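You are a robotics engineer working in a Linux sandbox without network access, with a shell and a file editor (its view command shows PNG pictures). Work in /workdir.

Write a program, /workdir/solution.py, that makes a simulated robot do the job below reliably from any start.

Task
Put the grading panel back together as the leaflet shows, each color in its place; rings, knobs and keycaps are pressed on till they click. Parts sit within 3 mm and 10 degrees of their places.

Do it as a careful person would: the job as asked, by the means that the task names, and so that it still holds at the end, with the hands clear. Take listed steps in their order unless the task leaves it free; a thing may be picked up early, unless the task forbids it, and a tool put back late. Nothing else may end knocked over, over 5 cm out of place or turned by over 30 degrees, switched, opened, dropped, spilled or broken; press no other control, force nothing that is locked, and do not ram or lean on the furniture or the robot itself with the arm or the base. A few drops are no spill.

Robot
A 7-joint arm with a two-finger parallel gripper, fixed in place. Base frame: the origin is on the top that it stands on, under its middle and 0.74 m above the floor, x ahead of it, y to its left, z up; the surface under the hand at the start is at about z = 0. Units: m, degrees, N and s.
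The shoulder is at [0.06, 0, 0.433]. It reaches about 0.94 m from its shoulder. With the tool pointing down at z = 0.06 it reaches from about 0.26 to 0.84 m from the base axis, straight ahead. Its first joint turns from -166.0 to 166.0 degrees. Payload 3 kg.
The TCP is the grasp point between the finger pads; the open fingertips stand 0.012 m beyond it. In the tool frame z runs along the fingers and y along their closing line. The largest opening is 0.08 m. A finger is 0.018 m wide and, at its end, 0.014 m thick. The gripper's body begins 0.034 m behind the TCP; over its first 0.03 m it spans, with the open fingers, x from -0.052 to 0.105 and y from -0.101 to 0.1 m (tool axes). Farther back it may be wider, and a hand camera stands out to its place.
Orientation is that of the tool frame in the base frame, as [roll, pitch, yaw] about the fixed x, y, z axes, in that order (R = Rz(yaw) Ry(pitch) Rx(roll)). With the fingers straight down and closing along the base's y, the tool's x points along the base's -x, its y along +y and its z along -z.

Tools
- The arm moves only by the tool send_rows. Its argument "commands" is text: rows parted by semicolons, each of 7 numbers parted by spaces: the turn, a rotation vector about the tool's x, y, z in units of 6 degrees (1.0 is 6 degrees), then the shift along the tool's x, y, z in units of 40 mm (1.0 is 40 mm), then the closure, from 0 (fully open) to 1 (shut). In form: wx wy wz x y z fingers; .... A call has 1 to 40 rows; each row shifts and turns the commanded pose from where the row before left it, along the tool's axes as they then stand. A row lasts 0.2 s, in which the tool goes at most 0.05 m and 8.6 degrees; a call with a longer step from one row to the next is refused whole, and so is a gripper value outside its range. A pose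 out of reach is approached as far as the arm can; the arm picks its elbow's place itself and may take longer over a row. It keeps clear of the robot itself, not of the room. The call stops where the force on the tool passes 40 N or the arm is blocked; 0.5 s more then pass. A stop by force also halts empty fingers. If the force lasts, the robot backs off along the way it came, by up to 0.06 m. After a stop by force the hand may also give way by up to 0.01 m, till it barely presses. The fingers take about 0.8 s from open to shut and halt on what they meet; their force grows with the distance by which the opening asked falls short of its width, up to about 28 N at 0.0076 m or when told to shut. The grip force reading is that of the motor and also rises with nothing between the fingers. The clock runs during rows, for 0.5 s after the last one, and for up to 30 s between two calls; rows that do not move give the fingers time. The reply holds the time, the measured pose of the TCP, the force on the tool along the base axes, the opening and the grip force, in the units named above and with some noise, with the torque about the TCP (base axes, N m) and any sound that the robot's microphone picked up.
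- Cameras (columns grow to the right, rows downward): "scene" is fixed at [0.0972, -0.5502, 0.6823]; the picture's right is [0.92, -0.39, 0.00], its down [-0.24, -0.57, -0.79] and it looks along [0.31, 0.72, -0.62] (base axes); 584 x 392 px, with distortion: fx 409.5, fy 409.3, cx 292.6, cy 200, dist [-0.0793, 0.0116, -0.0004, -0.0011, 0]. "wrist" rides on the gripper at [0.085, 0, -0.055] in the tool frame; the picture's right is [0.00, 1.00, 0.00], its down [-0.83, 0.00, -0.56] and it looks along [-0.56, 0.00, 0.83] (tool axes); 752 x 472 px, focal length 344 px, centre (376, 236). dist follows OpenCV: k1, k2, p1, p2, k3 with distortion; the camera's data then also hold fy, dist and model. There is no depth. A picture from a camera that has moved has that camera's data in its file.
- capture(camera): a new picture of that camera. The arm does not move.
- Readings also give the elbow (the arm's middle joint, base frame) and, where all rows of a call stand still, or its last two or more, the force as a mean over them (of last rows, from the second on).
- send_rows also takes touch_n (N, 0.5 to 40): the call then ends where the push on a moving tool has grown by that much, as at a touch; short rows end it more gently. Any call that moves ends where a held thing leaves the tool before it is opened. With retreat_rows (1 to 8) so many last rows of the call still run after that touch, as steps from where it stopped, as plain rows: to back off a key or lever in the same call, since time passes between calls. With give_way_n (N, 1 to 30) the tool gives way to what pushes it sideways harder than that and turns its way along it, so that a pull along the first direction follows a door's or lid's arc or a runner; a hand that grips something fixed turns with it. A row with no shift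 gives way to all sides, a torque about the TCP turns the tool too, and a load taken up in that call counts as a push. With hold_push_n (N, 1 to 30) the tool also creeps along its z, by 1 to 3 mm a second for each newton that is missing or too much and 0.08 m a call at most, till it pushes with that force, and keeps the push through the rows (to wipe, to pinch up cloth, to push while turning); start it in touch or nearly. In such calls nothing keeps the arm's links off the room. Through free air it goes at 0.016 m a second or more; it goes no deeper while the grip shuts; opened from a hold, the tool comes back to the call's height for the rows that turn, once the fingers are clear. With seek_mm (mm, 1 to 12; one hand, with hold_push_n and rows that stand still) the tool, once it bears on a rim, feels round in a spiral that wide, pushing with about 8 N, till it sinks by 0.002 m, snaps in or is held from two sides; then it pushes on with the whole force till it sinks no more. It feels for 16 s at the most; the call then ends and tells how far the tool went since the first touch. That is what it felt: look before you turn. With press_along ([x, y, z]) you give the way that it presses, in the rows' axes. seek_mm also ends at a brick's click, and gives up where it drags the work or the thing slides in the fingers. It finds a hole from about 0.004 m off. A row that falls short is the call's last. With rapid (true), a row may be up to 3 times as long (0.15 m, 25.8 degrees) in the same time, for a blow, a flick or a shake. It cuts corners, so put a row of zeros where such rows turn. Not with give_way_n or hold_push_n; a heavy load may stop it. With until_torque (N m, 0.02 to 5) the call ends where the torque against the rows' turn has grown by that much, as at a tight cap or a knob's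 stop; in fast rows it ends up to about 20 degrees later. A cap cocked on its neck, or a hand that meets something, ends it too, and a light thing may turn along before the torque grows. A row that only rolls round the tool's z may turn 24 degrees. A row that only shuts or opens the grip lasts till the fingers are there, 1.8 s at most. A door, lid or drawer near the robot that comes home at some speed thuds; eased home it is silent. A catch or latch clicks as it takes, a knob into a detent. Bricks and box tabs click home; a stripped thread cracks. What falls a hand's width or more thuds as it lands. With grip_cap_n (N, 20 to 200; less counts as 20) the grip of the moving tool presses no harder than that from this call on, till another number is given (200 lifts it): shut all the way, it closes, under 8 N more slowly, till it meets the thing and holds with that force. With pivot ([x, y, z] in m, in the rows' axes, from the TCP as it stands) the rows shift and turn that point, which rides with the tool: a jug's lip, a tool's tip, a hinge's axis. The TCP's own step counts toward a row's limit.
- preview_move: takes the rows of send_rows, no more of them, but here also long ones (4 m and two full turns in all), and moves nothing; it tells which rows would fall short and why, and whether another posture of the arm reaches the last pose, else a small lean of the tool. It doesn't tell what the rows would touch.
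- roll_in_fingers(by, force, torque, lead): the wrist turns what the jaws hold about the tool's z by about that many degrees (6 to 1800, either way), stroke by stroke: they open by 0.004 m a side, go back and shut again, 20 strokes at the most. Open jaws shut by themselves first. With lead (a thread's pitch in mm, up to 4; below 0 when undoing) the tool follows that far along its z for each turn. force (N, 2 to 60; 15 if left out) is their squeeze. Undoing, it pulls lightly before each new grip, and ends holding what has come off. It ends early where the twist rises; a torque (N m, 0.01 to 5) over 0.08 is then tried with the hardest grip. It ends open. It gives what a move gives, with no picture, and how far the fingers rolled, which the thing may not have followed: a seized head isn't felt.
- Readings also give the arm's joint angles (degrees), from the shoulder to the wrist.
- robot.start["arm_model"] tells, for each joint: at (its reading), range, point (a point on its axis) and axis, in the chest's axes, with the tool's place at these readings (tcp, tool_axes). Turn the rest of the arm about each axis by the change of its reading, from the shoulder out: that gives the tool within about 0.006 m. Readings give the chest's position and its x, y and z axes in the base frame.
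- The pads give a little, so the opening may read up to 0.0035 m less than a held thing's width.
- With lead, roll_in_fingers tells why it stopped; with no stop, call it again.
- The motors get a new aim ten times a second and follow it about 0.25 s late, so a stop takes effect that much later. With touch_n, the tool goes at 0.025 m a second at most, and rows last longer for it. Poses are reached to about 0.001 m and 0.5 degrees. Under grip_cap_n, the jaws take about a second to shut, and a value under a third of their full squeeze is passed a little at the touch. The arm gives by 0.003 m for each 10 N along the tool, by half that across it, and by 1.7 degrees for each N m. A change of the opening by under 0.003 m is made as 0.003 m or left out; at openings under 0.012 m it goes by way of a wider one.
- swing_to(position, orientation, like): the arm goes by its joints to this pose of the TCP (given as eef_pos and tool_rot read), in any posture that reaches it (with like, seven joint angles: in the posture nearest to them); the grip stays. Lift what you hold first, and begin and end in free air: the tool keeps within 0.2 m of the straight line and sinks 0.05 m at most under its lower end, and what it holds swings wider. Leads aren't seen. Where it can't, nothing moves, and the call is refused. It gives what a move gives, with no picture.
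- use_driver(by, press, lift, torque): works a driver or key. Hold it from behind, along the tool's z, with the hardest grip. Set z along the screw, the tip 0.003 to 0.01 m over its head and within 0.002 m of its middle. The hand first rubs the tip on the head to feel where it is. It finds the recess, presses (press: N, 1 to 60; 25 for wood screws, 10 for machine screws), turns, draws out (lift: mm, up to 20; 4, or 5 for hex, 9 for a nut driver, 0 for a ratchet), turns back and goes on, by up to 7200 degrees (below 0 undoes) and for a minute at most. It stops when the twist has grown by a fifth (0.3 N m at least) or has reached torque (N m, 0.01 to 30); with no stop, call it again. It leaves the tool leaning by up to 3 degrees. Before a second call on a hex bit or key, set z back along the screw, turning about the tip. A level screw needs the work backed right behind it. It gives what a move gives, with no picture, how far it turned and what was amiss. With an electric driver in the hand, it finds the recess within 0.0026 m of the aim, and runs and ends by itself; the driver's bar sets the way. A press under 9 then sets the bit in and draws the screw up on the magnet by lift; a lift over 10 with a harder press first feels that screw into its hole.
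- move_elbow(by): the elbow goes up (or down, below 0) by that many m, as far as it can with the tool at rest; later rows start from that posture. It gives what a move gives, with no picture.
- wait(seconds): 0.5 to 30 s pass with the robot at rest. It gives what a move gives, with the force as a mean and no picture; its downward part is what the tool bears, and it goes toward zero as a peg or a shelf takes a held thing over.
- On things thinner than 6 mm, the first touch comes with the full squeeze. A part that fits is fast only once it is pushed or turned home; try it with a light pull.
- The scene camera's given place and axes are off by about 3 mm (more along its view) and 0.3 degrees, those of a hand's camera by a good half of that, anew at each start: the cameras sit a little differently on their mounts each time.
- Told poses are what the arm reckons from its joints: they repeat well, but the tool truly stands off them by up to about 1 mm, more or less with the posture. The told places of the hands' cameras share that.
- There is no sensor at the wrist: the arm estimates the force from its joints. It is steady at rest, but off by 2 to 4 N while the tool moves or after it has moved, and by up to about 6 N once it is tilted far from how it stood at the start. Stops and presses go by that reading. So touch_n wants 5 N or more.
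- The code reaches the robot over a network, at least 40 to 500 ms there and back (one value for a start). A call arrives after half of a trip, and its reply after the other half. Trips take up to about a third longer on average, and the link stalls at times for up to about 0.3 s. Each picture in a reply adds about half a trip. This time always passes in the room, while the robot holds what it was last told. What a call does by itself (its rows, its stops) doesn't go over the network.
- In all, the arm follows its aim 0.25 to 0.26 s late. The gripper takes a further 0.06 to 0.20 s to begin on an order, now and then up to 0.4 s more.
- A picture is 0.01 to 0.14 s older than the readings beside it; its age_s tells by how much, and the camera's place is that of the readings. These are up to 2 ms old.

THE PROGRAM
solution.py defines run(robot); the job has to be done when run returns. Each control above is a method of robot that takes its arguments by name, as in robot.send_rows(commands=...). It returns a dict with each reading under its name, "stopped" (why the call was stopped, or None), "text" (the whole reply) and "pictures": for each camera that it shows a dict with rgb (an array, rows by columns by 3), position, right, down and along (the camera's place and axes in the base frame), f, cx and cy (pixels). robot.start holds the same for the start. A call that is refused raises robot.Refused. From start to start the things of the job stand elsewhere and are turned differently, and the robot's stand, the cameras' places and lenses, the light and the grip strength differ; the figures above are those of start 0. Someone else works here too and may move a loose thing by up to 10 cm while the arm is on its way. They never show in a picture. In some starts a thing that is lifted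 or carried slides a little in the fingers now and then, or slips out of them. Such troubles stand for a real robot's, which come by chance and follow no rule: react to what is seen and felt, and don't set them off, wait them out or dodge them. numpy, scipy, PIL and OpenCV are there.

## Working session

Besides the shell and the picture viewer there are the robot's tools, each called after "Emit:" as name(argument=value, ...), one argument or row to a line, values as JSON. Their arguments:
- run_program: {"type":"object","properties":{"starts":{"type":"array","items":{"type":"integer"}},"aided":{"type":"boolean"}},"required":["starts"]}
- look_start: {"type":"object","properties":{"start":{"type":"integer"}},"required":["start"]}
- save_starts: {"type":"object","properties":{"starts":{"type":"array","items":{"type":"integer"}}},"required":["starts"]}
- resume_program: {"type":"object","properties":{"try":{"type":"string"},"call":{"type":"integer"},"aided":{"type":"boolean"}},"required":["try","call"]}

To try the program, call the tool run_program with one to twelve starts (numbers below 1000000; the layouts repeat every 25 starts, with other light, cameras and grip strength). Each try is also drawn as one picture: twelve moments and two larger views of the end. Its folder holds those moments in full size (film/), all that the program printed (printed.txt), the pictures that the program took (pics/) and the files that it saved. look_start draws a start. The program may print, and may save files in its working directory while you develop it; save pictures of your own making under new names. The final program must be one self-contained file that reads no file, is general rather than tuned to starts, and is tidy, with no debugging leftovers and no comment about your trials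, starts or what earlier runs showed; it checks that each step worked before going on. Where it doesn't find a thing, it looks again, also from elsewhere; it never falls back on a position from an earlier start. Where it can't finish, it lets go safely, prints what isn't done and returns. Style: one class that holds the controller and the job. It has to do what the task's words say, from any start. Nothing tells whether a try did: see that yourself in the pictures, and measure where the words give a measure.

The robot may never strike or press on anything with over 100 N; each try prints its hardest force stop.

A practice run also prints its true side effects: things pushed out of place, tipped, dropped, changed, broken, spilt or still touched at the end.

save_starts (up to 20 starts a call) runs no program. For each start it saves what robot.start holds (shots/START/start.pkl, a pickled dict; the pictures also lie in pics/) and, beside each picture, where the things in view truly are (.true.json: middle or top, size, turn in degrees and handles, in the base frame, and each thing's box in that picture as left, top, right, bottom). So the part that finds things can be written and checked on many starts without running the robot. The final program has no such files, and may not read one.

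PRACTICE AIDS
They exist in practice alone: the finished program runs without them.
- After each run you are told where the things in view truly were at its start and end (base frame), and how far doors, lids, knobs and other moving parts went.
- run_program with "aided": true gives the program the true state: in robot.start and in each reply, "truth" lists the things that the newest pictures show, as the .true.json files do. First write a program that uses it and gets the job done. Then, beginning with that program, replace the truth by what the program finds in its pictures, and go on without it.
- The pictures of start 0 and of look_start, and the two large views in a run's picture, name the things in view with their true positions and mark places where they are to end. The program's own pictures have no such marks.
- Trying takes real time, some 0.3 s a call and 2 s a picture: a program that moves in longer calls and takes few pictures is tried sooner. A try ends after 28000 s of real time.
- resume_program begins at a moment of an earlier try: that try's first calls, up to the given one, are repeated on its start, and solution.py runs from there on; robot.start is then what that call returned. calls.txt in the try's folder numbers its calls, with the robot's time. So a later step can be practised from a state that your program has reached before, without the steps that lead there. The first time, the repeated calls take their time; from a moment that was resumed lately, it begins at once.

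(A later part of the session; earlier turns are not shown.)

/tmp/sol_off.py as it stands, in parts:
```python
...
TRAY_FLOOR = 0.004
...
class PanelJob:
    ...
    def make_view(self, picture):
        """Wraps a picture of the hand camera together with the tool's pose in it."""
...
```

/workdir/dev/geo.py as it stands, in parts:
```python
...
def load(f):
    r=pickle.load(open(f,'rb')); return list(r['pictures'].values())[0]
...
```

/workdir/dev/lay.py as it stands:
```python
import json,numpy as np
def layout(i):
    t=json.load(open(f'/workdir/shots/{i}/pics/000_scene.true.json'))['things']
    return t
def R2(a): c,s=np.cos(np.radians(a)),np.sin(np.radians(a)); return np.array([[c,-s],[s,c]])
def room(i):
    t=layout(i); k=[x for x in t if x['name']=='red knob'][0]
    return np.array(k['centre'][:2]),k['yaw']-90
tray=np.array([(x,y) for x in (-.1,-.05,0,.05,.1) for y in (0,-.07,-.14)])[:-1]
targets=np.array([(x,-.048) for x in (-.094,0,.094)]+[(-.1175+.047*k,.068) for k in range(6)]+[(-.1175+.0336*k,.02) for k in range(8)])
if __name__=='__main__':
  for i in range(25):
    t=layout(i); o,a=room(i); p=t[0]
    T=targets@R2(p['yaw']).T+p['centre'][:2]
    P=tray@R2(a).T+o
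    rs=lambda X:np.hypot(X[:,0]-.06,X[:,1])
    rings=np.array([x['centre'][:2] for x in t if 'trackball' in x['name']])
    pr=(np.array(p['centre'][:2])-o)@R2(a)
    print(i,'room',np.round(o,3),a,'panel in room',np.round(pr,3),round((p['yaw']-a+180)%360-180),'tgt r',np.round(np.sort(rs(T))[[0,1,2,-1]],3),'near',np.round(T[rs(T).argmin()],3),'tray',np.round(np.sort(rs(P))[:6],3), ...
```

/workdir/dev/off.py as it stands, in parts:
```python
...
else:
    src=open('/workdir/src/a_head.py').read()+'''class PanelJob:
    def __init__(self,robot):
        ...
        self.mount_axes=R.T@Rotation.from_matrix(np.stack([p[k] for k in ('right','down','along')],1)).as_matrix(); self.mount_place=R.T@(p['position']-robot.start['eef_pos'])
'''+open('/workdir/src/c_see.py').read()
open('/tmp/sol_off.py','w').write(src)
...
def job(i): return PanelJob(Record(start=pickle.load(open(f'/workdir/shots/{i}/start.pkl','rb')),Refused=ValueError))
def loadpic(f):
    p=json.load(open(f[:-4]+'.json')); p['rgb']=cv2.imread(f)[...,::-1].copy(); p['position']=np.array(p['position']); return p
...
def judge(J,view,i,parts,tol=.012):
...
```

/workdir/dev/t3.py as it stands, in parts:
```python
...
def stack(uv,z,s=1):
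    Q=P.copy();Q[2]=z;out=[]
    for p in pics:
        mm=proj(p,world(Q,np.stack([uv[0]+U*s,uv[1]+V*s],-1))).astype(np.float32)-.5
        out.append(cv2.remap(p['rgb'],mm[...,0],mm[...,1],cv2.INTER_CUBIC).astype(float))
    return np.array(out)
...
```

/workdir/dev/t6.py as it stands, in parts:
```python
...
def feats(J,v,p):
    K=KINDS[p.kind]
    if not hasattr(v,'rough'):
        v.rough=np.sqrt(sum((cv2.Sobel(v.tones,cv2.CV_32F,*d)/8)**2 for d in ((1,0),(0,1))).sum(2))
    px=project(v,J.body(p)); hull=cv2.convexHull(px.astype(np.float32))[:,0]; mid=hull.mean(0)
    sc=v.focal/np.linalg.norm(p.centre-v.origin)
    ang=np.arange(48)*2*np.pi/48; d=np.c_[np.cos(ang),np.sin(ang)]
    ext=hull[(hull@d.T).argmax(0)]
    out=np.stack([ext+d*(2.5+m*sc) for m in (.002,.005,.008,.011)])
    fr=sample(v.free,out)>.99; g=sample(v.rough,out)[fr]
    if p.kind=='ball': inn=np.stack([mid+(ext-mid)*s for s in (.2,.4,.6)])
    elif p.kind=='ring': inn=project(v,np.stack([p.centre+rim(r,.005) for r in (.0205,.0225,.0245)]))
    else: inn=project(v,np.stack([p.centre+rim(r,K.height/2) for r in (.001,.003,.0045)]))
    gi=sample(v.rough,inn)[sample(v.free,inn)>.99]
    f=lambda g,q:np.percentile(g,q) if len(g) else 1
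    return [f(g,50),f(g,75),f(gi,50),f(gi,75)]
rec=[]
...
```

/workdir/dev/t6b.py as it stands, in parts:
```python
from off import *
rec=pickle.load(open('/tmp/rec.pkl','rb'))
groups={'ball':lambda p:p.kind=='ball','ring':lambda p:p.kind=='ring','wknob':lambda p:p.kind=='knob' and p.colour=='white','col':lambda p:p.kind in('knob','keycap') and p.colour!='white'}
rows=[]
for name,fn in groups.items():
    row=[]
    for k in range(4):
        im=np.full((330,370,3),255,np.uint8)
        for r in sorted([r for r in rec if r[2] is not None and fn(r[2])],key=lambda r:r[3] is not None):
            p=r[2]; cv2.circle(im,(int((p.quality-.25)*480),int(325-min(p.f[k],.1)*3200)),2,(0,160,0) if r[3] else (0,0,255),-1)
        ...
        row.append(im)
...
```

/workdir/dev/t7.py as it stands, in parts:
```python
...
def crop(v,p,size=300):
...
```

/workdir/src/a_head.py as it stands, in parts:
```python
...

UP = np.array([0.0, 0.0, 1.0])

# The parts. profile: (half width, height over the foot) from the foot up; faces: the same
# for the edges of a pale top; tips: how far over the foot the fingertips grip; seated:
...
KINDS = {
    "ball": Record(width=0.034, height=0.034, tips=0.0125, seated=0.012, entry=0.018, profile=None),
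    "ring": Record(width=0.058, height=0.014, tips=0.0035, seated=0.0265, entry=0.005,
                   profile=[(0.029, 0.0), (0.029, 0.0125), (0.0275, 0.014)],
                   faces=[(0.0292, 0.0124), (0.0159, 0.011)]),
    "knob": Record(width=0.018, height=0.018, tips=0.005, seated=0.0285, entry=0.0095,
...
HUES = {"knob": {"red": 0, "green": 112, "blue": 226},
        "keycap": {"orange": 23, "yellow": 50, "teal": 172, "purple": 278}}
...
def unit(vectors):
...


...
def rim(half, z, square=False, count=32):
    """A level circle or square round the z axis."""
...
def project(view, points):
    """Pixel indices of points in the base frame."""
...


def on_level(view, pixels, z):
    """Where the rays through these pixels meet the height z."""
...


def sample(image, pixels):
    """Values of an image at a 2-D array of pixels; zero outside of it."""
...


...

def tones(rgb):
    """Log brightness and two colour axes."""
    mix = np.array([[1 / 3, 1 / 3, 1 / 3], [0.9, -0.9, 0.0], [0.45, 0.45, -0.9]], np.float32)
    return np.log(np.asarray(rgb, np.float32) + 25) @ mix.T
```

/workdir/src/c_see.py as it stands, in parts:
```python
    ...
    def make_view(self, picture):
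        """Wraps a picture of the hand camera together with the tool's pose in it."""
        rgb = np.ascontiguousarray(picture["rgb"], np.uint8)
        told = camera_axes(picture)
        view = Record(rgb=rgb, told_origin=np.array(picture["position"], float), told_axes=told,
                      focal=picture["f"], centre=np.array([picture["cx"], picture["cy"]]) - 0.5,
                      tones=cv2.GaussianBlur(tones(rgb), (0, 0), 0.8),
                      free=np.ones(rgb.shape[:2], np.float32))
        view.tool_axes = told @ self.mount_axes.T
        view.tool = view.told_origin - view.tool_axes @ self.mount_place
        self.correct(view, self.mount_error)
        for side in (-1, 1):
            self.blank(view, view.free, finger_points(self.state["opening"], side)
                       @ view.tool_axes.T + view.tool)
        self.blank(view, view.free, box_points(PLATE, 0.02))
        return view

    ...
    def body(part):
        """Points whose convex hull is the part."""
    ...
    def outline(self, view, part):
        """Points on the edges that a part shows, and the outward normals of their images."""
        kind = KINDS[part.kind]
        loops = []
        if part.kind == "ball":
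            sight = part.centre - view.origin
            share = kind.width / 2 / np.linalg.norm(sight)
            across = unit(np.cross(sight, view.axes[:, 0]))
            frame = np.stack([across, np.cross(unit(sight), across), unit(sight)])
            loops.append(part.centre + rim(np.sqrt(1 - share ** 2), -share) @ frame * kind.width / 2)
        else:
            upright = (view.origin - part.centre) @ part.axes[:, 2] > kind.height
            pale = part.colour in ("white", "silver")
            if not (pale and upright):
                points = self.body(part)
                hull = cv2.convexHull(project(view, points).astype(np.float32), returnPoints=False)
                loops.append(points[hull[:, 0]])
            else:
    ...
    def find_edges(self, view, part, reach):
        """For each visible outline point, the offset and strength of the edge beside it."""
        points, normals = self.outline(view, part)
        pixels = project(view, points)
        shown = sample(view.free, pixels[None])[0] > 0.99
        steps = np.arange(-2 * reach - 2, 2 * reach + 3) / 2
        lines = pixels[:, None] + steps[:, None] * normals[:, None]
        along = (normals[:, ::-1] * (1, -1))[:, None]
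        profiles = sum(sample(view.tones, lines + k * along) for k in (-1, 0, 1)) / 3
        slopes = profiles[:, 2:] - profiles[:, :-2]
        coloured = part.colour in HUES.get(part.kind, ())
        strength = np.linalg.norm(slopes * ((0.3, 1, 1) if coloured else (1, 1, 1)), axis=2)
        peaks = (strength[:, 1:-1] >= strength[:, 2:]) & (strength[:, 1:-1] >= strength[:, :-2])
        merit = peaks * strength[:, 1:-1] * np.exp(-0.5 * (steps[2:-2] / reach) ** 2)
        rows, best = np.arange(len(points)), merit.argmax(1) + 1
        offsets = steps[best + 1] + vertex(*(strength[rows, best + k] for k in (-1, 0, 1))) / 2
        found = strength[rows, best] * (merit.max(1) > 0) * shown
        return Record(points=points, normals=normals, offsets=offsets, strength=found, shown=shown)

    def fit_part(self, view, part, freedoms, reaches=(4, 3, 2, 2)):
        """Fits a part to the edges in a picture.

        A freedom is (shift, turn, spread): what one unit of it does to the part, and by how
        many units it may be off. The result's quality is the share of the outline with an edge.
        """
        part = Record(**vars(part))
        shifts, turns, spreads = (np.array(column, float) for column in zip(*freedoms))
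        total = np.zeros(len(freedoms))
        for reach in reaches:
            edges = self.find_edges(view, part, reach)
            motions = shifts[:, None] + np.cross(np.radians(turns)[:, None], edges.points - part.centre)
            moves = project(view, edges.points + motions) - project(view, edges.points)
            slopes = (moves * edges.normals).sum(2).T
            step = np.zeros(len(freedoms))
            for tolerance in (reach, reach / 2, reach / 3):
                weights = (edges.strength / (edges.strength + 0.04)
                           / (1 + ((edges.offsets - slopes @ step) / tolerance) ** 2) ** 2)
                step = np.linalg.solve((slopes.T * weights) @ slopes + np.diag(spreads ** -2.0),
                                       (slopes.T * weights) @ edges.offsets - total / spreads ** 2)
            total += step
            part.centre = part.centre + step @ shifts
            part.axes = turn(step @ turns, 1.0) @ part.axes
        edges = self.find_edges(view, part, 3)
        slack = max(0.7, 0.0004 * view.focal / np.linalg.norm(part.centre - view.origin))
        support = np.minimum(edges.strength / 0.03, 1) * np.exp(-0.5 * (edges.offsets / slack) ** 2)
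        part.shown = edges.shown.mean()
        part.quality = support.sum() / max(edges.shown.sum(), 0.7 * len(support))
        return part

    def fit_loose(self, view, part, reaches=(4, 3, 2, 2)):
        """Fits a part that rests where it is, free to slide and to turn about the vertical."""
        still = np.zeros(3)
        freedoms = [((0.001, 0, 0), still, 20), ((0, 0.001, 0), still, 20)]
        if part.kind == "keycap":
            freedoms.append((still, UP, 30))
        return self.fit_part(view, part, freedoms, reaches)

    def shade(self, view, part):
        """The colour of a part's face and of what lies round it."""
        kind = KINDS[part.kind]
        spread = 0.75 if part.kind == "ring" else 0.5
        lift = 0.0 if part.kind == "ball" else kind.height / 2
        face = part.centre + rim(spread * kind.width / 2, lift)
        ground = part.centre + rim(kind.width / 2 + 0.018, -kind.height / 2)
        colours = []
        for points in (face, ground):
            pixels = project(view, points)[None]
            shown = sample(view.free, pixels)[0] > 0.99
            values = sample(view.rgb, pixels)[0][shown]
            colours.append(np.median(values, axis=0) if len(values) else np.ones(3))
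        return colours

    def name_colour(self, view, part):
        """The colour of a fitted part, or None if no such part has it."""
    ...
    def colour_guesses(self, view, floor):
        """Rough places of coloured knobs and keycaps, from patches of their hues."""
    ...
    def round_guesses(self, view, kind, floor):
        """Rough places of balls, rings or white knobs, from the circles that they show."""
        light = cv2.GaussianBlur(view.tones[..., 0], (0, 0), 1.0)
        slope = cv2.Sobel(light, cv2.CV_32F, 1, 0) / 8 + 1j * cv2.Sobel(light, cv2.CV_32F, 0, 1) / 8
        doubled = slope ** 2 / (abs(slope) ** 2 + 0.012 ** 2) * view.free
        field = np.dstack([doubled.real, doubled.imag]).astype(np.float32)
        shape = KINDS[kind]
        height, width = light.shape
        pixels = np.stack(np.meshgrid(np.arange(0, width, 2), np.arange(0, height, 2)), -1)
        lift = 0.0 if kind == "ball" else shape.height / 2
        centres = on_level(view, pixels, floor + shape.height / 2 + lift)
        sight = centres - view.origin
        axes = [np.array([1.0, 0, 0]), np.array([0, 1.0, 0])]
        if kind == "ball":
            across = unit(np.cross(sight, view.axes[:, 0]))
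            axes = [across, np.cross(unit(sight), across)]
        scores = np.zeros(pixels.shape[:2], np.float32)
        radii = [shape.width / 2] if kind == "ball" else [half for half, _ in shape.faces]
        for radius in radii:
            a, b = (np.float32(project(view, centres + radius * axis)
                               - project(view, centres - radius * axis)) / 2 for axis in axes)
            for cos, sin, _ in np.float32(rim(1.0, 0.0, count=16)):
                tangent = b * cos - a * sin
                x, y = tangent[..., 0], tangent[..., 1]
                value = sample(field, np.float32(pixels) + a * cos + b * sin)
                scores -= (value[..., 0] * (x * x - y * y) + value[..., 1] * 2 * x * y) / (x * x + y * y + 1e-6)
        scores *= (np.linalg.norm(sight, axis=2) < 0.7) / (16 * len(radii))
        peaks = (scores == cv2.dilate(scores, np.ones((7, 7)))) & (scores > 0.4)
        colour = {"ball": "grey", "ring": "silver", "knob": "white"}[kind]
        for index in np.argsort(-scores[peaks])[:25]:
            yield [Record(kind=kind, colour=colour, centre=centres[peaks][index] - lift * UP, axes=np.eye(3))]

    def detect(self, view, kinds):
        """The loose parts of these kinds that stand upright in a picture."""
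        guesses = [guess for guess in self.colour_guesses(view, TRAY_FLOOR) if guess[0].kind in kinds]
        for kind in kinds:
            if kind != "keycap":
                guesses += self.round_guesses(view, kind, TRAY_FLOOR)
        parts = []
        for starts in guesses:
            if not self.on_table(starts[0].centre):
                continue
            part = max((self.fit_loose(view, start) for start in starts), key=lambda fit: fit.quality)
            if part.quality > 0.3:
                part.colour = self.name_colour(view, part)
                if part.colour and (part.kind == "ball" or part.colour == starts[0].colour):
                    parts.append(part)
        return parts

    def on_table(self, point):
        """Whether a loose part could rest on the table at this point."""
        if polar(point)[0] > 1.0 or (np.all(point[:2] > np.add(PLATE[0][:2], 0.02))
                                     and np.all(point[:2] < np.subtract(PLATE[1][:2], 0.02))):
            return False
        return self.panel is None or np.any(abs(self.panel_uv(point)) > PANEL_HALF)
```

View /workdir/dev/a.jpg

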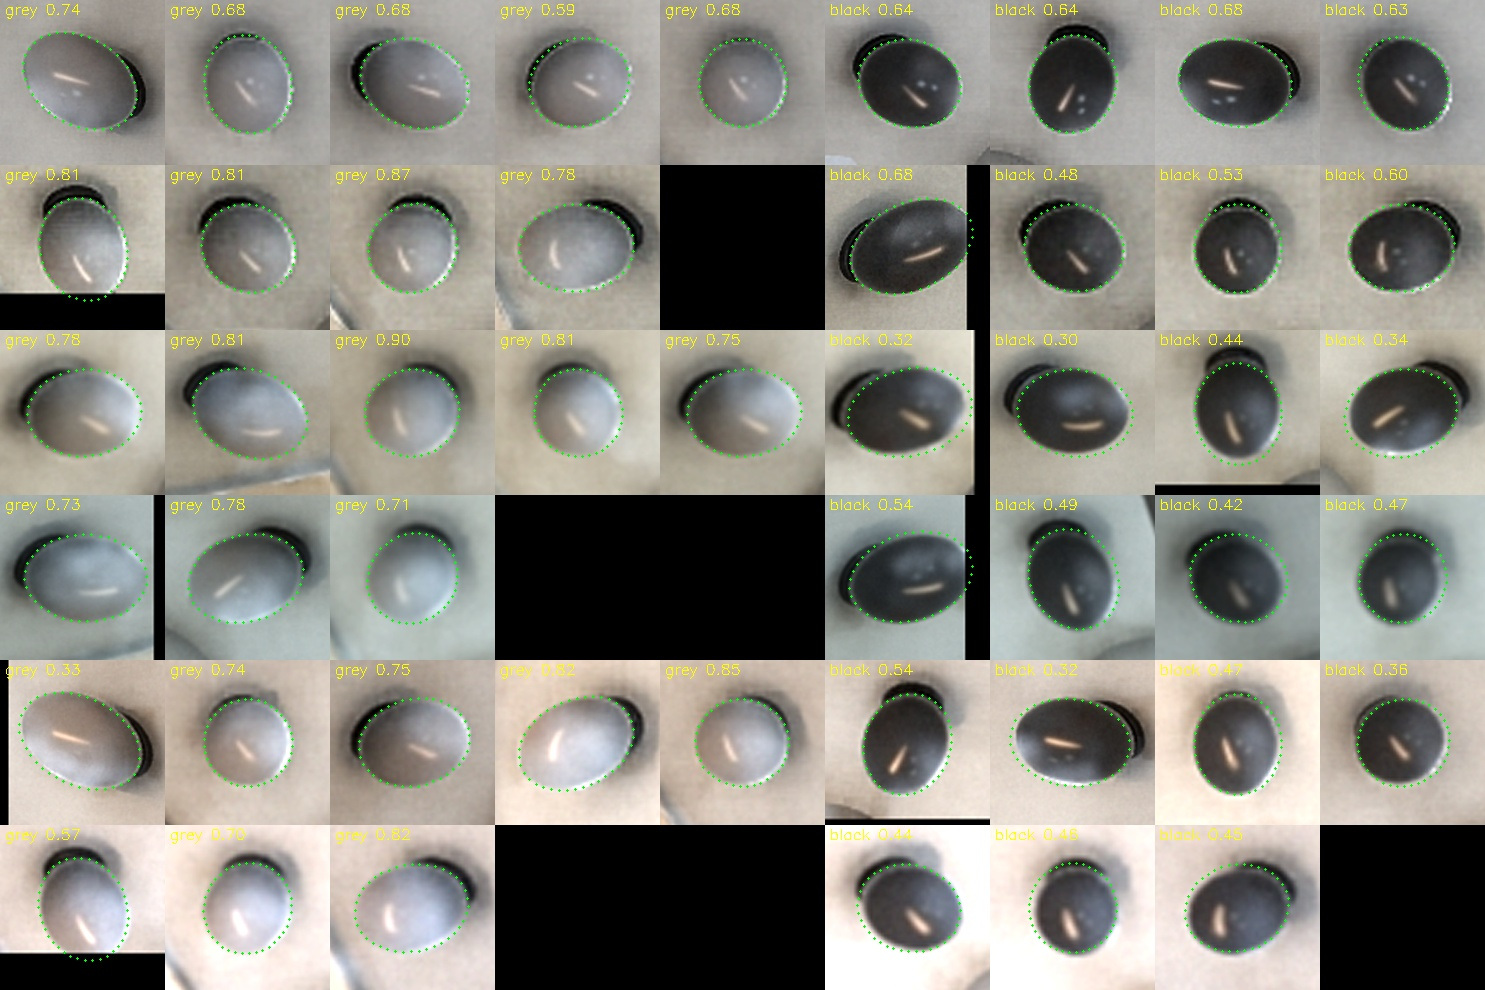

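```bash
cd /workdir; python3 - <<'EOF'
p='/workdir/src/a_head.py'; s=open(p).read()
a=s.index('def tones(rgb):')
s=s[:a]+'''def opponents(rgb):
    """Brightness and two colour axes."""
    return np.float32(rgb) @ np.float32([[1 / 3, 1 / 3, 1 / 3], [0.9, -0.9, 0], [0.45, 0.45, -0.9]]).T


def tones(rgb):
    return opponents(np.log(np.float32(rgb) + 25))

'''
open(p,'w').write(s)
p='/workdir/src/c_see.py'; s=open(p).read()
s=s.replace('''                      tones=cv2.GaussianBlur(tones(rgb), (0, 0), 0.8),
''','''                      tones=cv2.GaussianBlur(tones(rgb), (0, 0), 0.8),
                      colours=cv2.GaussianBlur(opponents(rgb), (0, 0), 0.8),
''')
s=s.replace('''        profiles = sum(sample(view.tones, lines + k * along) for k in (-1, 0, 1)) / 3
        slopes = profiles[:, 2:] - profiles[:, :-2]
''','''        profiles = sum(sample(view.colours, lines + k * along) for k in (-1, 0, 1)) / 3
        slopes = (profiles[:, 2:] - profiles[:, :-2]) / (profiles[..., :1].mean(1, keepdims=True) + 25)
''')
s=s.replace('''        merit = peaks * strength[:, 1:-1] * np.exp(-0.5 * (steps[2:-2] / reach) ** 2)
''','''        merit = peaks * np.minimum(strength[:, 1:-1], 0.08) * np.exp(-0.5 * (steps[2:-2] / reach) ** 2)
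''')
s=s.replace('''            part = max((self.fit_loose(view, start) for start in starts), key=lambda fit: fit.quality)
''','''            reaches = (4, 3, 2, 2) if starts[0].colour in HUES.get(starts[0].kind, ()) else (2, 2, 2)
            part = max((self.fit_loose(view, start, reaches) for start in starts), key=lambda fit: fit.quality)
''')
s=s.replace('''        lift = 0.0 if kind == "ball" else shape.height / 2
        centres = on_level(view, pixels, floor + shape.height / 2 + lift)
''','''        lift = 0.0 if kind == "ball" else shape.faces[0][1] - shape.height / 2
        centres = on_level(view, pixels, floor + shape.height / 2 + lift)
''')
open(p,'w').write(s)
EOF
cd dev; sed -i '/import matplotlib/d' t6.py; python3 t6.py; python3 t6b.py; python3 t9.py | tail -12
```

```text
seated ring [29.24 13.08 16.09 11.9   0.1   0.34] med 0.2
tray ring [29.17 12.36 16.02 11.05 -0.62 -0.05 -0.69 -0.23 -0.35 -0.23] med 0.16
knob ['white'] 9 spread [0.28 0.23]
knob [ 8.88 17.89 -0.13  0.08 -0.18 -0.02] med 0.33
knob ['red', 'green', 'blue'] 8 spread [0.24 0.22]
knob [ 8.930e+00 -5.400e-01  8.950e+00  1.654e+01  8.570e+00  1.763e+01
  1.400e-01 -2.900e-01  2.400e-01 -1.000e-02  2.500e-01 -9.000e-02] med 0.28
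keycap ['orange', 'yellow', 'teal', 'purple'] 26 spread [0.21 0.35]
keycap [ 9.390e+00  1.100e-01  9.530e+00  9.900e+00  7.940e+00  1.456e+01
 -3.000e-01  3.000e-02  1.300e-01 -3.000e-01 -8.000e-02 -5.000e-02
 -1.000e-02  8.000e-02  2.000e-02  4.000e-02  1.200e-01 -7.000e-02
  2.400e-01  3.200e-01 -1.500e-01 -2.100e-01] med 0.42
```

View /workdir/dev/a.png

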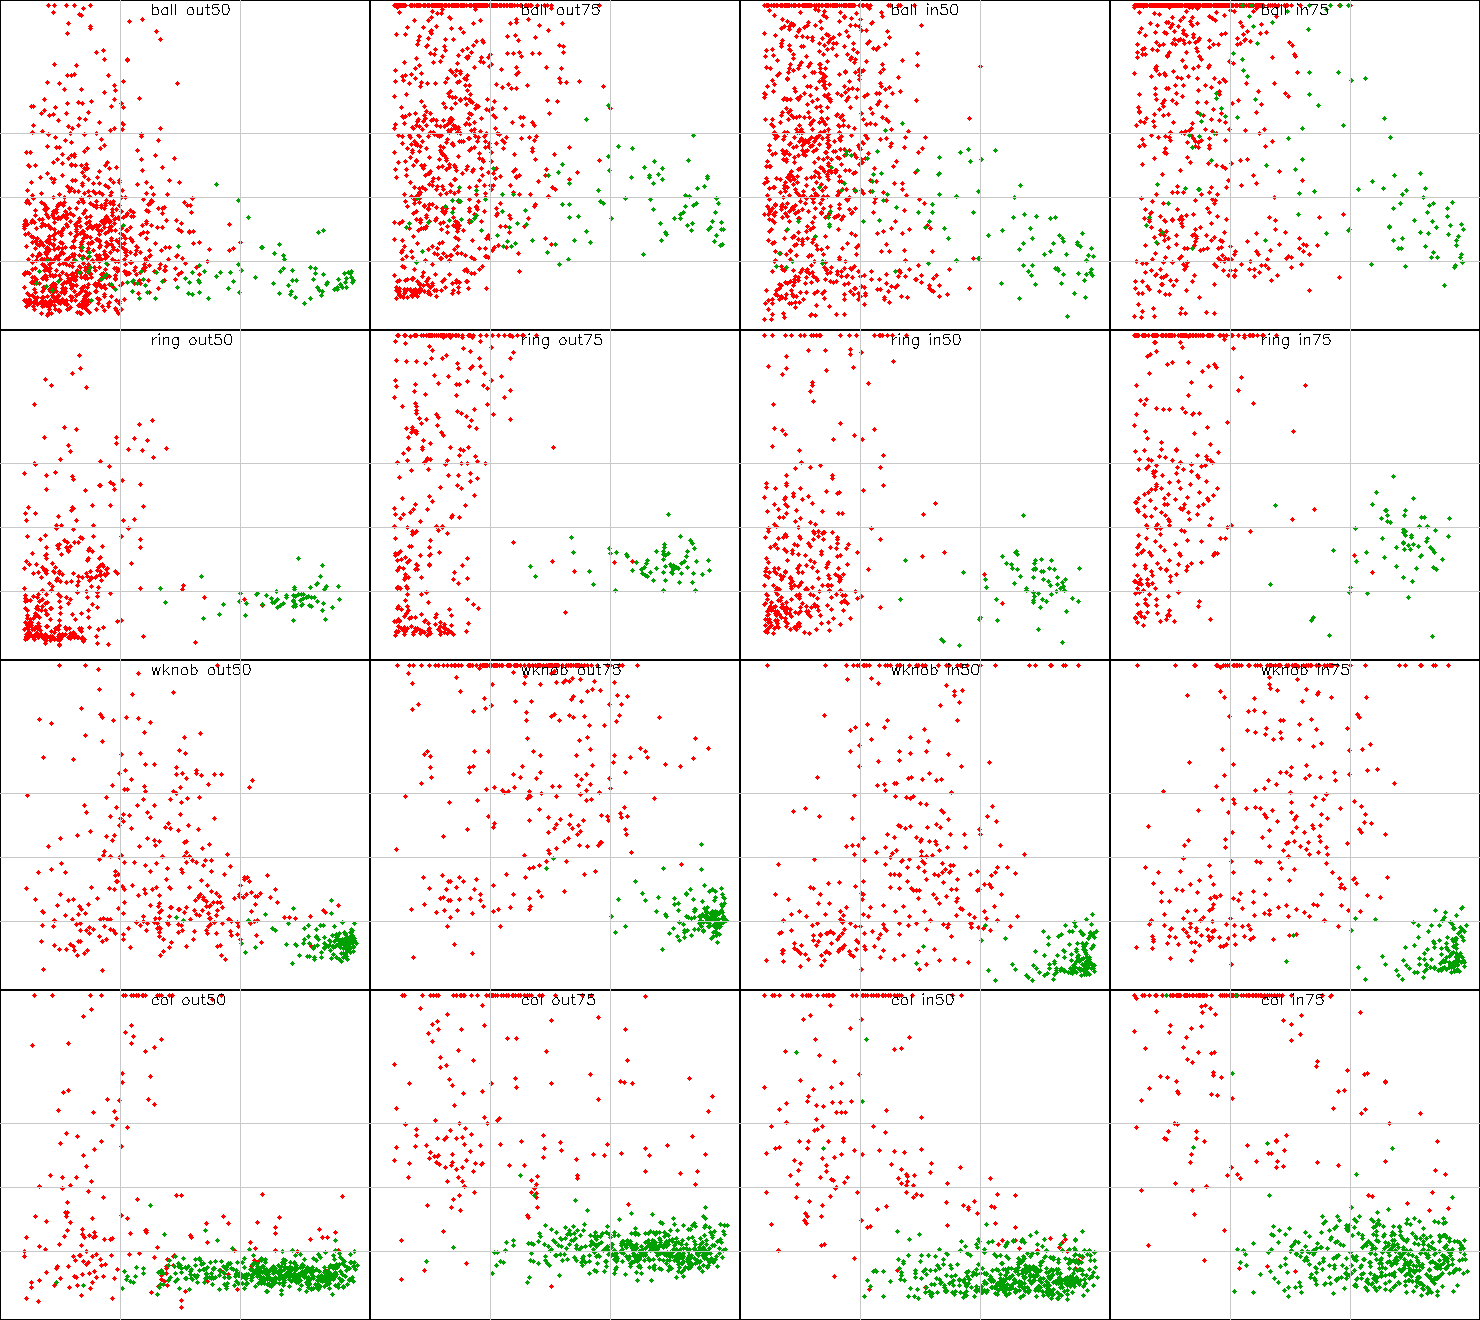

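```bash
cd /workdir/dev; cat > t11.py <<'EOF'
from t7 import *
rec=[r for r in pickle.load(open('/tmp/rec.pkl','rb')) if r[2] is not None and r[2].kind=='ball']
def tile(r):
    i,f,p,t=r; c=json.load(open(os.path.dirname(f)+'/../cal.json')); Jb=job(i); Jb.mount_error=np.array(c['err']); return crop(Jb.make_view(loadpic(f)),p,150)
g=sorted([r for r in rec if r[3]],key=lambda r:r[2].quality)[:40]; b=sorted([r for r in rec if not r[3] and r[2].f[0]<.03],key=lambda r:-r[2].quality)[:30]
T=[tile(r) for r in g+b]
cv2.imwrite('a.jpg',np.vstack([np.hstack(T[k:k+10]) for k in range(0,70,10)])[...,::-1])
EOF
python3 t11.py
```

```text
(no output)
```

View /workdir/dev/a.jpg

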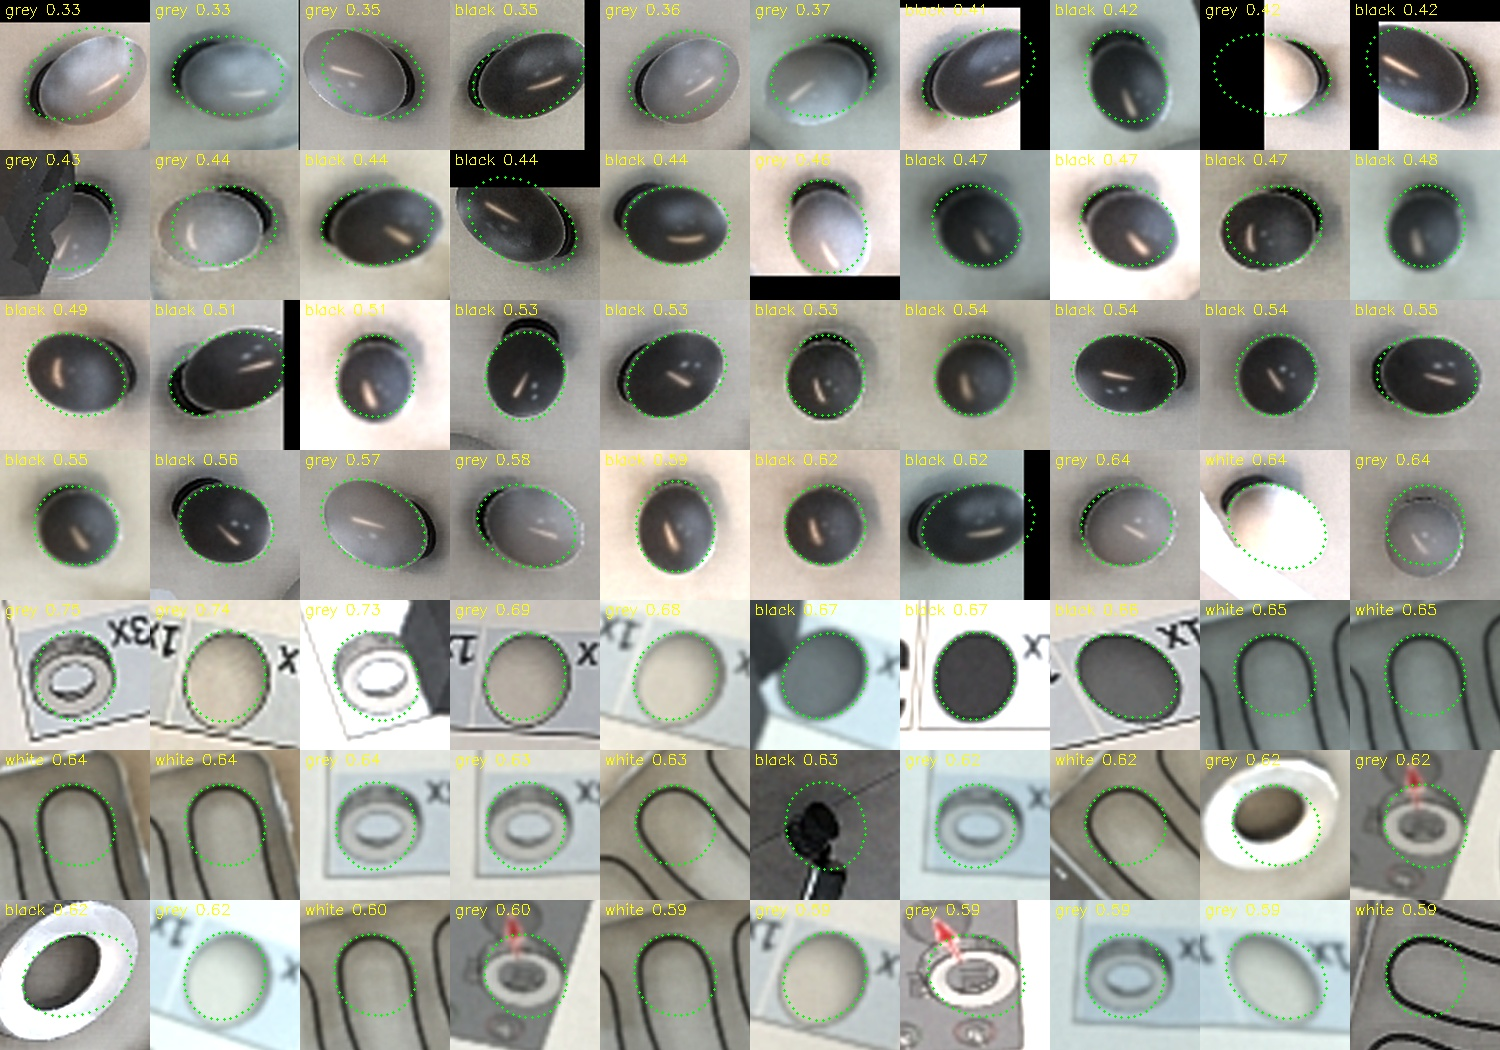

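```bash
cd /workdir; python3 - <<'EOF'
p='/workdir/src/c_see.py'; s=open(p).read()
s=s.replace('''        shown = sample(view.free, pixels[None])[0] > 0.99
        steps =''','''        shown = sample(view.free, pixels[None])[0] > 0.99
        if part.kind == "ball":
            foot = part.centre - 0.012 * UP
            shown &= np.linalg.norm(on_level(view, pixels, foot[2]) - foot, axis=1) > 0.016
        steps =''')
s=s.replace("part.quality = support.sum() / max(edges.shown.sum(), 0.7 * len(support))","part.quality = support.sum() / max(edges.shown.sum(), 0.6 * len(support))")
a=s.index('    def fit_loose'); b=s.index('    def shade')
s=s[:a]+'''    def fit_loose(self, view, part, reaches):
        """Fits a resting part, which may slide, turn about the vertical and lie a little deeper."""
        freedoms = [((0.001, 0, 0), NONE, 20), ((0, 0.001, 0), NONE, 20),
                    (0.001 * unit(part.centre - view.origin), NONE, 1)]
        if part.kind == "keycap":
            freedoms.append((NONE, UP, 30))
        fit = self.fit_part(view, part, freedoms, reaches)
        fit.centre = on_level(view, project(view, fit.centre), part.centre[2])
        return fit

    def clutter(self, view, part):
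        """How busy the picture is round a part; round a real one it is plain."""
        kind = KINDS[part.kind]
        pixels = project(view, np.vstack([self.body(part), part.centre + rim(0.42 * kind.width, -kind.height / 2)]))
        ways = rim(1.0, 0.0, count=48)[:, :2]
        border = pixels[(pixels @ ways.T).argmax(0)]
        scale = view.focal / np.linalg.norm(part.centre - view.origin)
        around = np.stack([border + ways * (2.5 + scale * gap) for gap in (0.002, 0.005, 0.008, 0.011)])
        slopes = [(sample(view.tones, around + step) - sample(view.tones, around - step)) / 2 for step in np.eye(2)]
        slopes = np.linalg.norm(np.dstack(slopes), axis=2)[sample(view.free, around) > 0.99]
        return np.percentile(slopes, 80) if len(slopes) > 60 else 1.0

'''+s[b:]
s=s.replace('''            across = unit(np.cross(sight, view.axes[:, 0]))
            axes = [across, np.cross(unit(sight), across)]
''','''            across = unit(np.cross(sight, UP))
            axes = [across, np.cross(unit(sight), across)]
            spokes = spokes[spokes[:, 1] < 0.6]
''')
s=s.replace('''        axes = [np.array([1.0, 0, 0]), np.array([0, 1.0, 0])]
''','''        axes, spokes = np.eye(3)[:2], np.float32(rim(1.0, 0.0, count=24 if kind == "ball" else 16))
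''')
s=s.replace("for cos, sin, _ in np.float32(rim(1.0, 0.0, count=16)):","for cos, sin, _ in spokes:")
s=s.replace("/ (16 * len(radii))","/ (len(spokes) * len(radii))")
open(p,'w').write(s)
p='/workdir/src/a_head.py'; s=open(p).read()
s=s.replace('''UP = np.array([0.0, 0.0, 1.0])
''','''UP = np.array([0.0, 0.0, 1.0])
NONE = np.zeros(3)
''')
open(p,'w').write(s)
EOF
cd dev; python3 - <<'EOF'
s=open('t6.py').read()
s=s.replace("return [f(g,50),f(g,75),f(gi,50),f(gi,75)]","return [f(g,50),J.clutter(v,p),f(gi,50),f(gi,75)]")
open('t6.py','w').write(s)
EOF
python3 t6.py; python3 t6b.py; python3 t11.py; python3 -c "
import cv2,numpy as np
a=cv2.imread('a.png')[:,370:740]; a=np.hstack([a[k*330:(k+1)*330] for k in range(4)]); b=cv2.imread('a.jpg')[:,:1480]
cv2.imwrite('b.jpg',np.vstack([a,b]))"
```

```text
(no output)
```

View /workdir/dev/b.jpg

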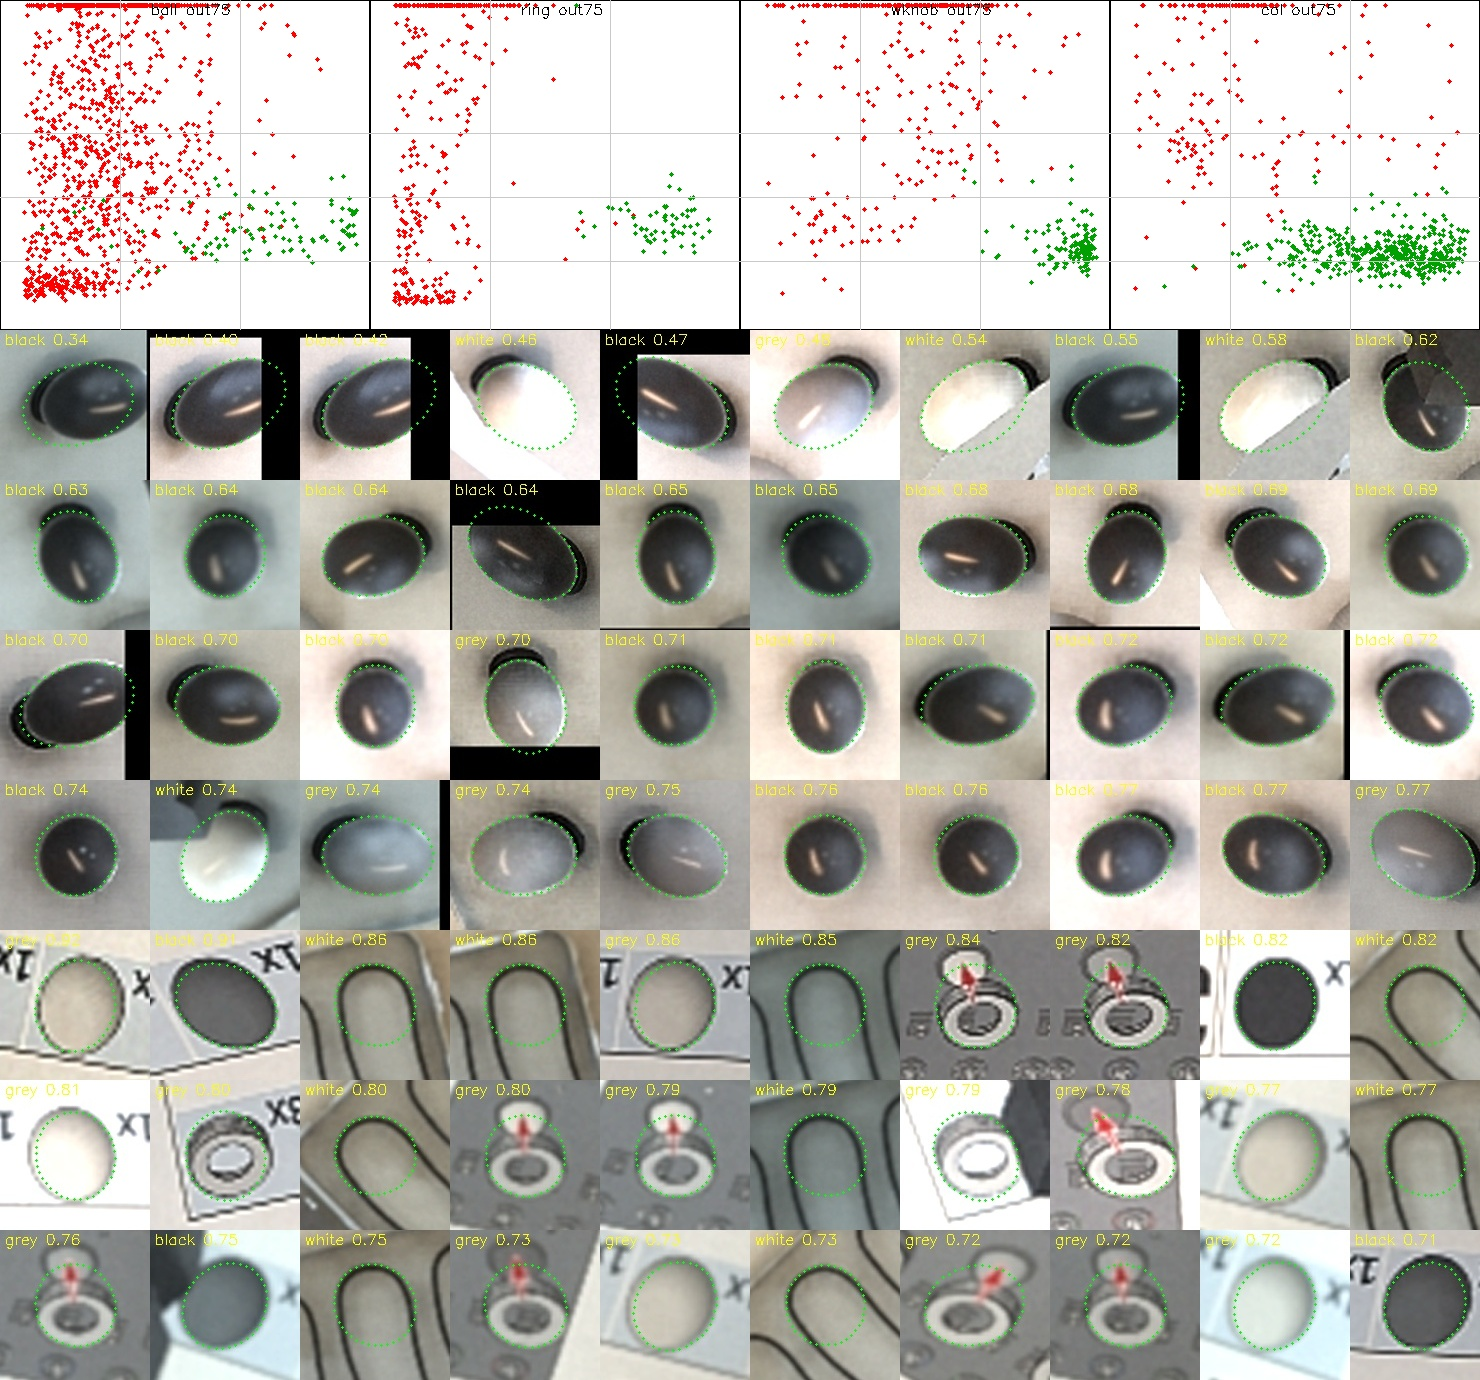

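```bash
cd /workdir; python3 - <<'EOF'
p='/workdir/src/c_see.py'; s=open(p).read()
a=s.index('    def clutter'); b=s.index('    def shade')
s=s[:a]+'''    def trust(self, view, part):
        """How sure it is that a fitted part is a real one, and no print or piece of cable.

        A real part has its outline, plain ground round it and, if it is a ball, a shadow under it.
        """
        kind = KINDS[part.kind]
        pixels = project(view, np.vstack([self.body(part), part.centre + rim(0.42 * kind.width, -kind.height / 2)]))
        ways = rim(1.0, 0.0, count=48)[:, :2]
        border = pixels[(pixels @ ways.T).argmax(0)]
        scale = view.focal / np.linalg.norm(part.centre - view.origin)
        around = np.stack([border + ways * (2.5 + scale * gap) for gap in (0.002, 0.005, 0.008, 0.011)])
        shown = sample(view.free, around) > 0.99
        if shown.mean() < 0.5:
            return 0.0
        slopes = [(sample(view.tones, around + step) - sample(view.tones, around - step)) / 2 for step in np.eye(2)]
        clutter = np.percentile(np.linalg.norm(np.dstack(slopes), axis=2)[shown], 80)
        trust = part.quality * np.interp(clutter, (0.035, 0.07), (1.0, 0.4))
        if part.kind == "ball":
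            foot = part.centre - kind.height / 2 * UP
            pixels = project(view, self.outline(view, part)[0])
            pixels += 2.0 * unit(pixels - pixels.mean(0))
            nearest = np.argsort(np.linalg.norm(on_level(view, pixels, foot[2]) - foot, axis=1))[:8]
            shadow = (np.median(sample(view.tones, around)[shown][:, 0])
                      - np.median(sample(view.tones, pixels[None, nearest])[0, :, 0]))
            part.shadow = shadow
            trust *= np.interp(shadow, (0.05, 0.2), (0.4, 1.0))
        return trust

'''+s[b:]
a=s.index('    def detect'); b=s.index('    def on_table')
s=s[:a]+'''    def detect(self, view):
        """The loose parts in a picture, each with one sighting, the surest first."""
        wanted = {(seat.kind, seat.colour) for seat in self.seats if not seat.done}
        guesses = [[part] for part in self.parts if self.in_sight(view, part)]
        guesses += self.colour_guesses(view, TRAY_FLOOR)
        for kind, colours in (("ball", ("black", "grey", "white")), ("ring", ("silver",)), ("knob", ("white",))):
            if any((kind, colour) in wanted for colour in colours):
                guesses += self.round_guesses(view, kind, TRAY_FLOOR)
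        fits = []
        for starts in guesses:
            first = starts[0]
            if self.on_table(first.centre):
                reaches = (4, 3, 2, 2) if first.colour in HUES.get(first.kind, ()) else (2, 2, 2)
                fit = max((self.fit_loose(view, start, reaches) for start in starts), key=lambda fit: fit.quality)
                if fit.quality > 0.45 and (self.name_colour(view, fit) == fit.colour or fit.kind == "ball"):
                    fit.trust = self.trust(view, fit)
                    fits.append(fit)
        found = []
        for fit in sorted(fits, key=lambda fit: -fit.trust):
            if fit.trust > 0.3 and not any(self.overlap(fit, other) for other in found):
                found.append(fit)
        return found

    @staticmethod
    def overlap(part, other):
        room = 0.4 * (KINDS[part.kind].width + KINDS[other.kind].width)
        return np.linalg.norm((part.centre - other.centre)[:2]) < room

    def in_sight(self, view, part):
        """Whether a picture would show all of a part, from near enough."""
        sight = part.centre - view.origin
        margin = project(view, part.centre + rim(KINDS[part.kind].width / 2 + 0.004, 0.0))
        return (np.linalg.norm(sight) < 0.65 and unit(sight)[2] < -0.55
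                and sample(view.free, margin[None]).min() > 0.99)

'''+s[b:]
open(p,'w').write(s)
EOF
cd dev; cat > t12.py <<'EOF'
from off import *
rec=[]
for d in sorted(glob.glob('/workdir/runs/009_start*')):
    if not os.path.exists(d+'/cal.json'): continue
    i=int(d.split('start')[1]); c=json.load(open(d+'/cal.json'))
    J=job(i); J.panel=np.array(c['panel']); J.mount_error=np.array(c['err'])
    for f in sorted(glob.glob(d+'/pics/*_wrist.png'))[1:]:
        v=J.make_view(loadpic(f)); parts=[p for p in J.detect(v) if J.in_sight(v,p)]; good,bad,miss=judge(J,v,i,parts,tol=.009)
        for p,t in good: rec.append((i,f,p,t))
        for p in bad: rec.append((i,f,p,None))
        for t in miss:
            if J.in_sight(v,Record(kind=t[0],centre=np.r_[t[2],.015])): rec.append((i,f,None,t))
pickle.dump(rec,open('/tmp/rec.pkl','wb'))
G={};B={};M={}
for r in rec:
    if r[2] is None: M.setdefault(r[3][:2],[]).append((r[0],r[1][-13:-10]))
    elif r[3] is None: B.setdefault((r[2].kind,r[2].colour),[]).append(r[2].trust)
    else: G.setdefault(r[3][:2],[]).append((r[2].trust,r[2].lightness,getattr(r[2],'shadow',0)))
for k,v in sorted(G.items()):
    v=np.array(v,float); b=np.array(B.get(k,[0]))
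    print(k,len(v),'t',np.round(np.percentile(v[:,0],[0,10,50]),2),'L',np.round(np.percentile(v[:,1],[0,50,100]),2),'sh',np.round(np.percentile(v[:,2],[0,10,50]),2),'bad',len(b),np.round(np.sort(b)[-6:],2),'miss',M.get(k,[]))
EOF
time python3 t12.py
```

```text
('ball', 'black') 35 t [0.63 0.65 0.74] L [0.22 0.3  0.47] sh [0.3  0.37 1.02] bad 1 [0] miss [(1, '024'), (22, '009')]
('ball', 'grey') 23 t [0.6  0.7  0.84] L [0.69 0.87 0.97] sh [0.37 0.48 1.14] bad 32 [0.5  0.5  0.52 0.53 0.67 0.8 ] miss [(10, '023'), (20, '010'), (20, '038'), (20, '043'), (22, '012'), (22, '023'), (22, '033'), (3, '041'), (4, '010'), (4, '022'), (4, '035')]
('ball', 'white') 31 t [0.78 0.9  0.97] L [1.11 1.35 1.52] sh [0.32 0.37 0.93] bad 1 [0] miss [(4, '014')]
('keycap', 'orange') 66 t [0.54 0.66 0.8 ] L [0.81 0.88 1.04] sh [0. 0. 0.] bad 1 [0.31] miss []
('keycap', 'purple') 79 t [0.62 0.73 0.88] L [0.66 0.75 0.92] sh [0. 0. 0.] bad 1 [0] miss []
('keycap', 'teal') 82 t [0.52 0.65 0.82] L [0.84 0.95 1.06] sh [0. 0. 0.] bad 8 [0.38 0.45 0.46 0.51 0.53 0.54] miss []
('keycap', 'yellow') 74 t [0.52 0.65 0.81] L [0.97 1.08 1.22] sh [0. 0. 0.] bad 8 [0.43 0.48 0.49 0.51 0.59 0.6 ] miss []
('knob', 'blue') 38 t [0.66 0.74 0.9 ] L [0.64 0.73 0.82] sh [0. 0. 0.] bad 7 [0.4  0.44 0.45 0.58 0.64 0.7 ] miss []
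('knob', 'green') 31 t [0.59 0.63 0.84] L [0.57 0.62 0.72] sh [0. 0. 0.] bad 9 [0.37 0.37 0.38 0.45 0.57 0.6 ] miss []
('knob', 'red') 39 t [0.58 0.66 0.82] L [0.66 0.74 0.81] sh [0. 0. 0.] bad 10 [0.39 0.39 0.43 0.48 0.51 0.59] miss []
('knob', 'white') 122 t [0.75 0.89 0.96] L [1.26 1.49 1.62] sh [0. 0. 0.] bad 78 [0.57 0.58 0.59 0.61 0.64 0.66] miss []
('ring', 'silver') 46 t [0.7  0.77 0.86] L [0.87 1.18 1.65] sh [0. 0. 0.] bad 5 [0.45 0.48 0.68 0.76 0.8 ] miss []
real	0m34.868s
user	0m33.615s
sys	0m1.833s
```

```bash
cd /workdir/dev; cat > t13.py <<'EOF'
from t7 import *
rec=pickle.load(open('/tmp/rec.pkl','rb'))
T=[]
for i,f,p,t in rec:
    c=json.load(open(os.path.dirname(f)+'/../cal.json'))
    if p is None or (t is None and p.trust>.55):
        J=job(i); J.mount_error=np.array(c['err']); J.panel=np.array(c['panel']); v=J.make_view(loadpic(f))
        if p is None:
            p=J.fit_loose(v,Record(kind=t[0],colour=t[1],centre=np.r_[t[2],.021],axes=np.eye(3)),(2,2,2)); J.name_colour(v,p)
            g=[np.linalg.norm(x[0].centre-p.centre) for x in J.round_guesses(v,'ball',.004)]
            print(i,f[-13:-10],t[1],'q %.2f trust %.2f'%(p.quality,J.trust(v,p)),len(g),np.argmin(g),round(min(g),4))
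        else: p.quality=p.trust; p.colour='X'+p.colour
        T.append(crop(v,p,150))
T+=[0*T[0]]*(-len(T)%10)
cv2.imwrite('a.jpg',np.vstack([np.hstack(T[k:k+10]) for k in range(0,len(T),10)])[...,::-1])
EOF
python3 t13.py
```

```text
1 024 black q 0.70 trust 0.57 25 12 0.0001
10 023 grey q 0.88 trust 0.88 25 0 0.0841
20 010 grey q 0.89 trust 0.84 25 10 0.0822
20 038 grey q 0.88 trust 0.88 25 0 0.0834
20 043 grey q 0.85 trust 0.85 25 0 0.084
22 009 black q 0.55 trust 0.55 25 2 0.0004
22 012 grey q 0.34 trust 0.19 25 23 0.0187
22 023 grey q 0.79 trust 0.79 25 0 0.0826
22 033 grey q 0.51 trust 0.42 25 5 0.1606
3 041 grey q 0.44 trust 0.30 20 11 0.0106
4 010 grey q 0.50 trust 0.50 25 24 0.0063
4 014 white q 0.54 trust 0.43 25 23 0.1722
4 022 grey q 0.84 trust 0.84 25 0 0.085
4 035 grey q 0.83 trust 0.71 22 15 0.0079
```

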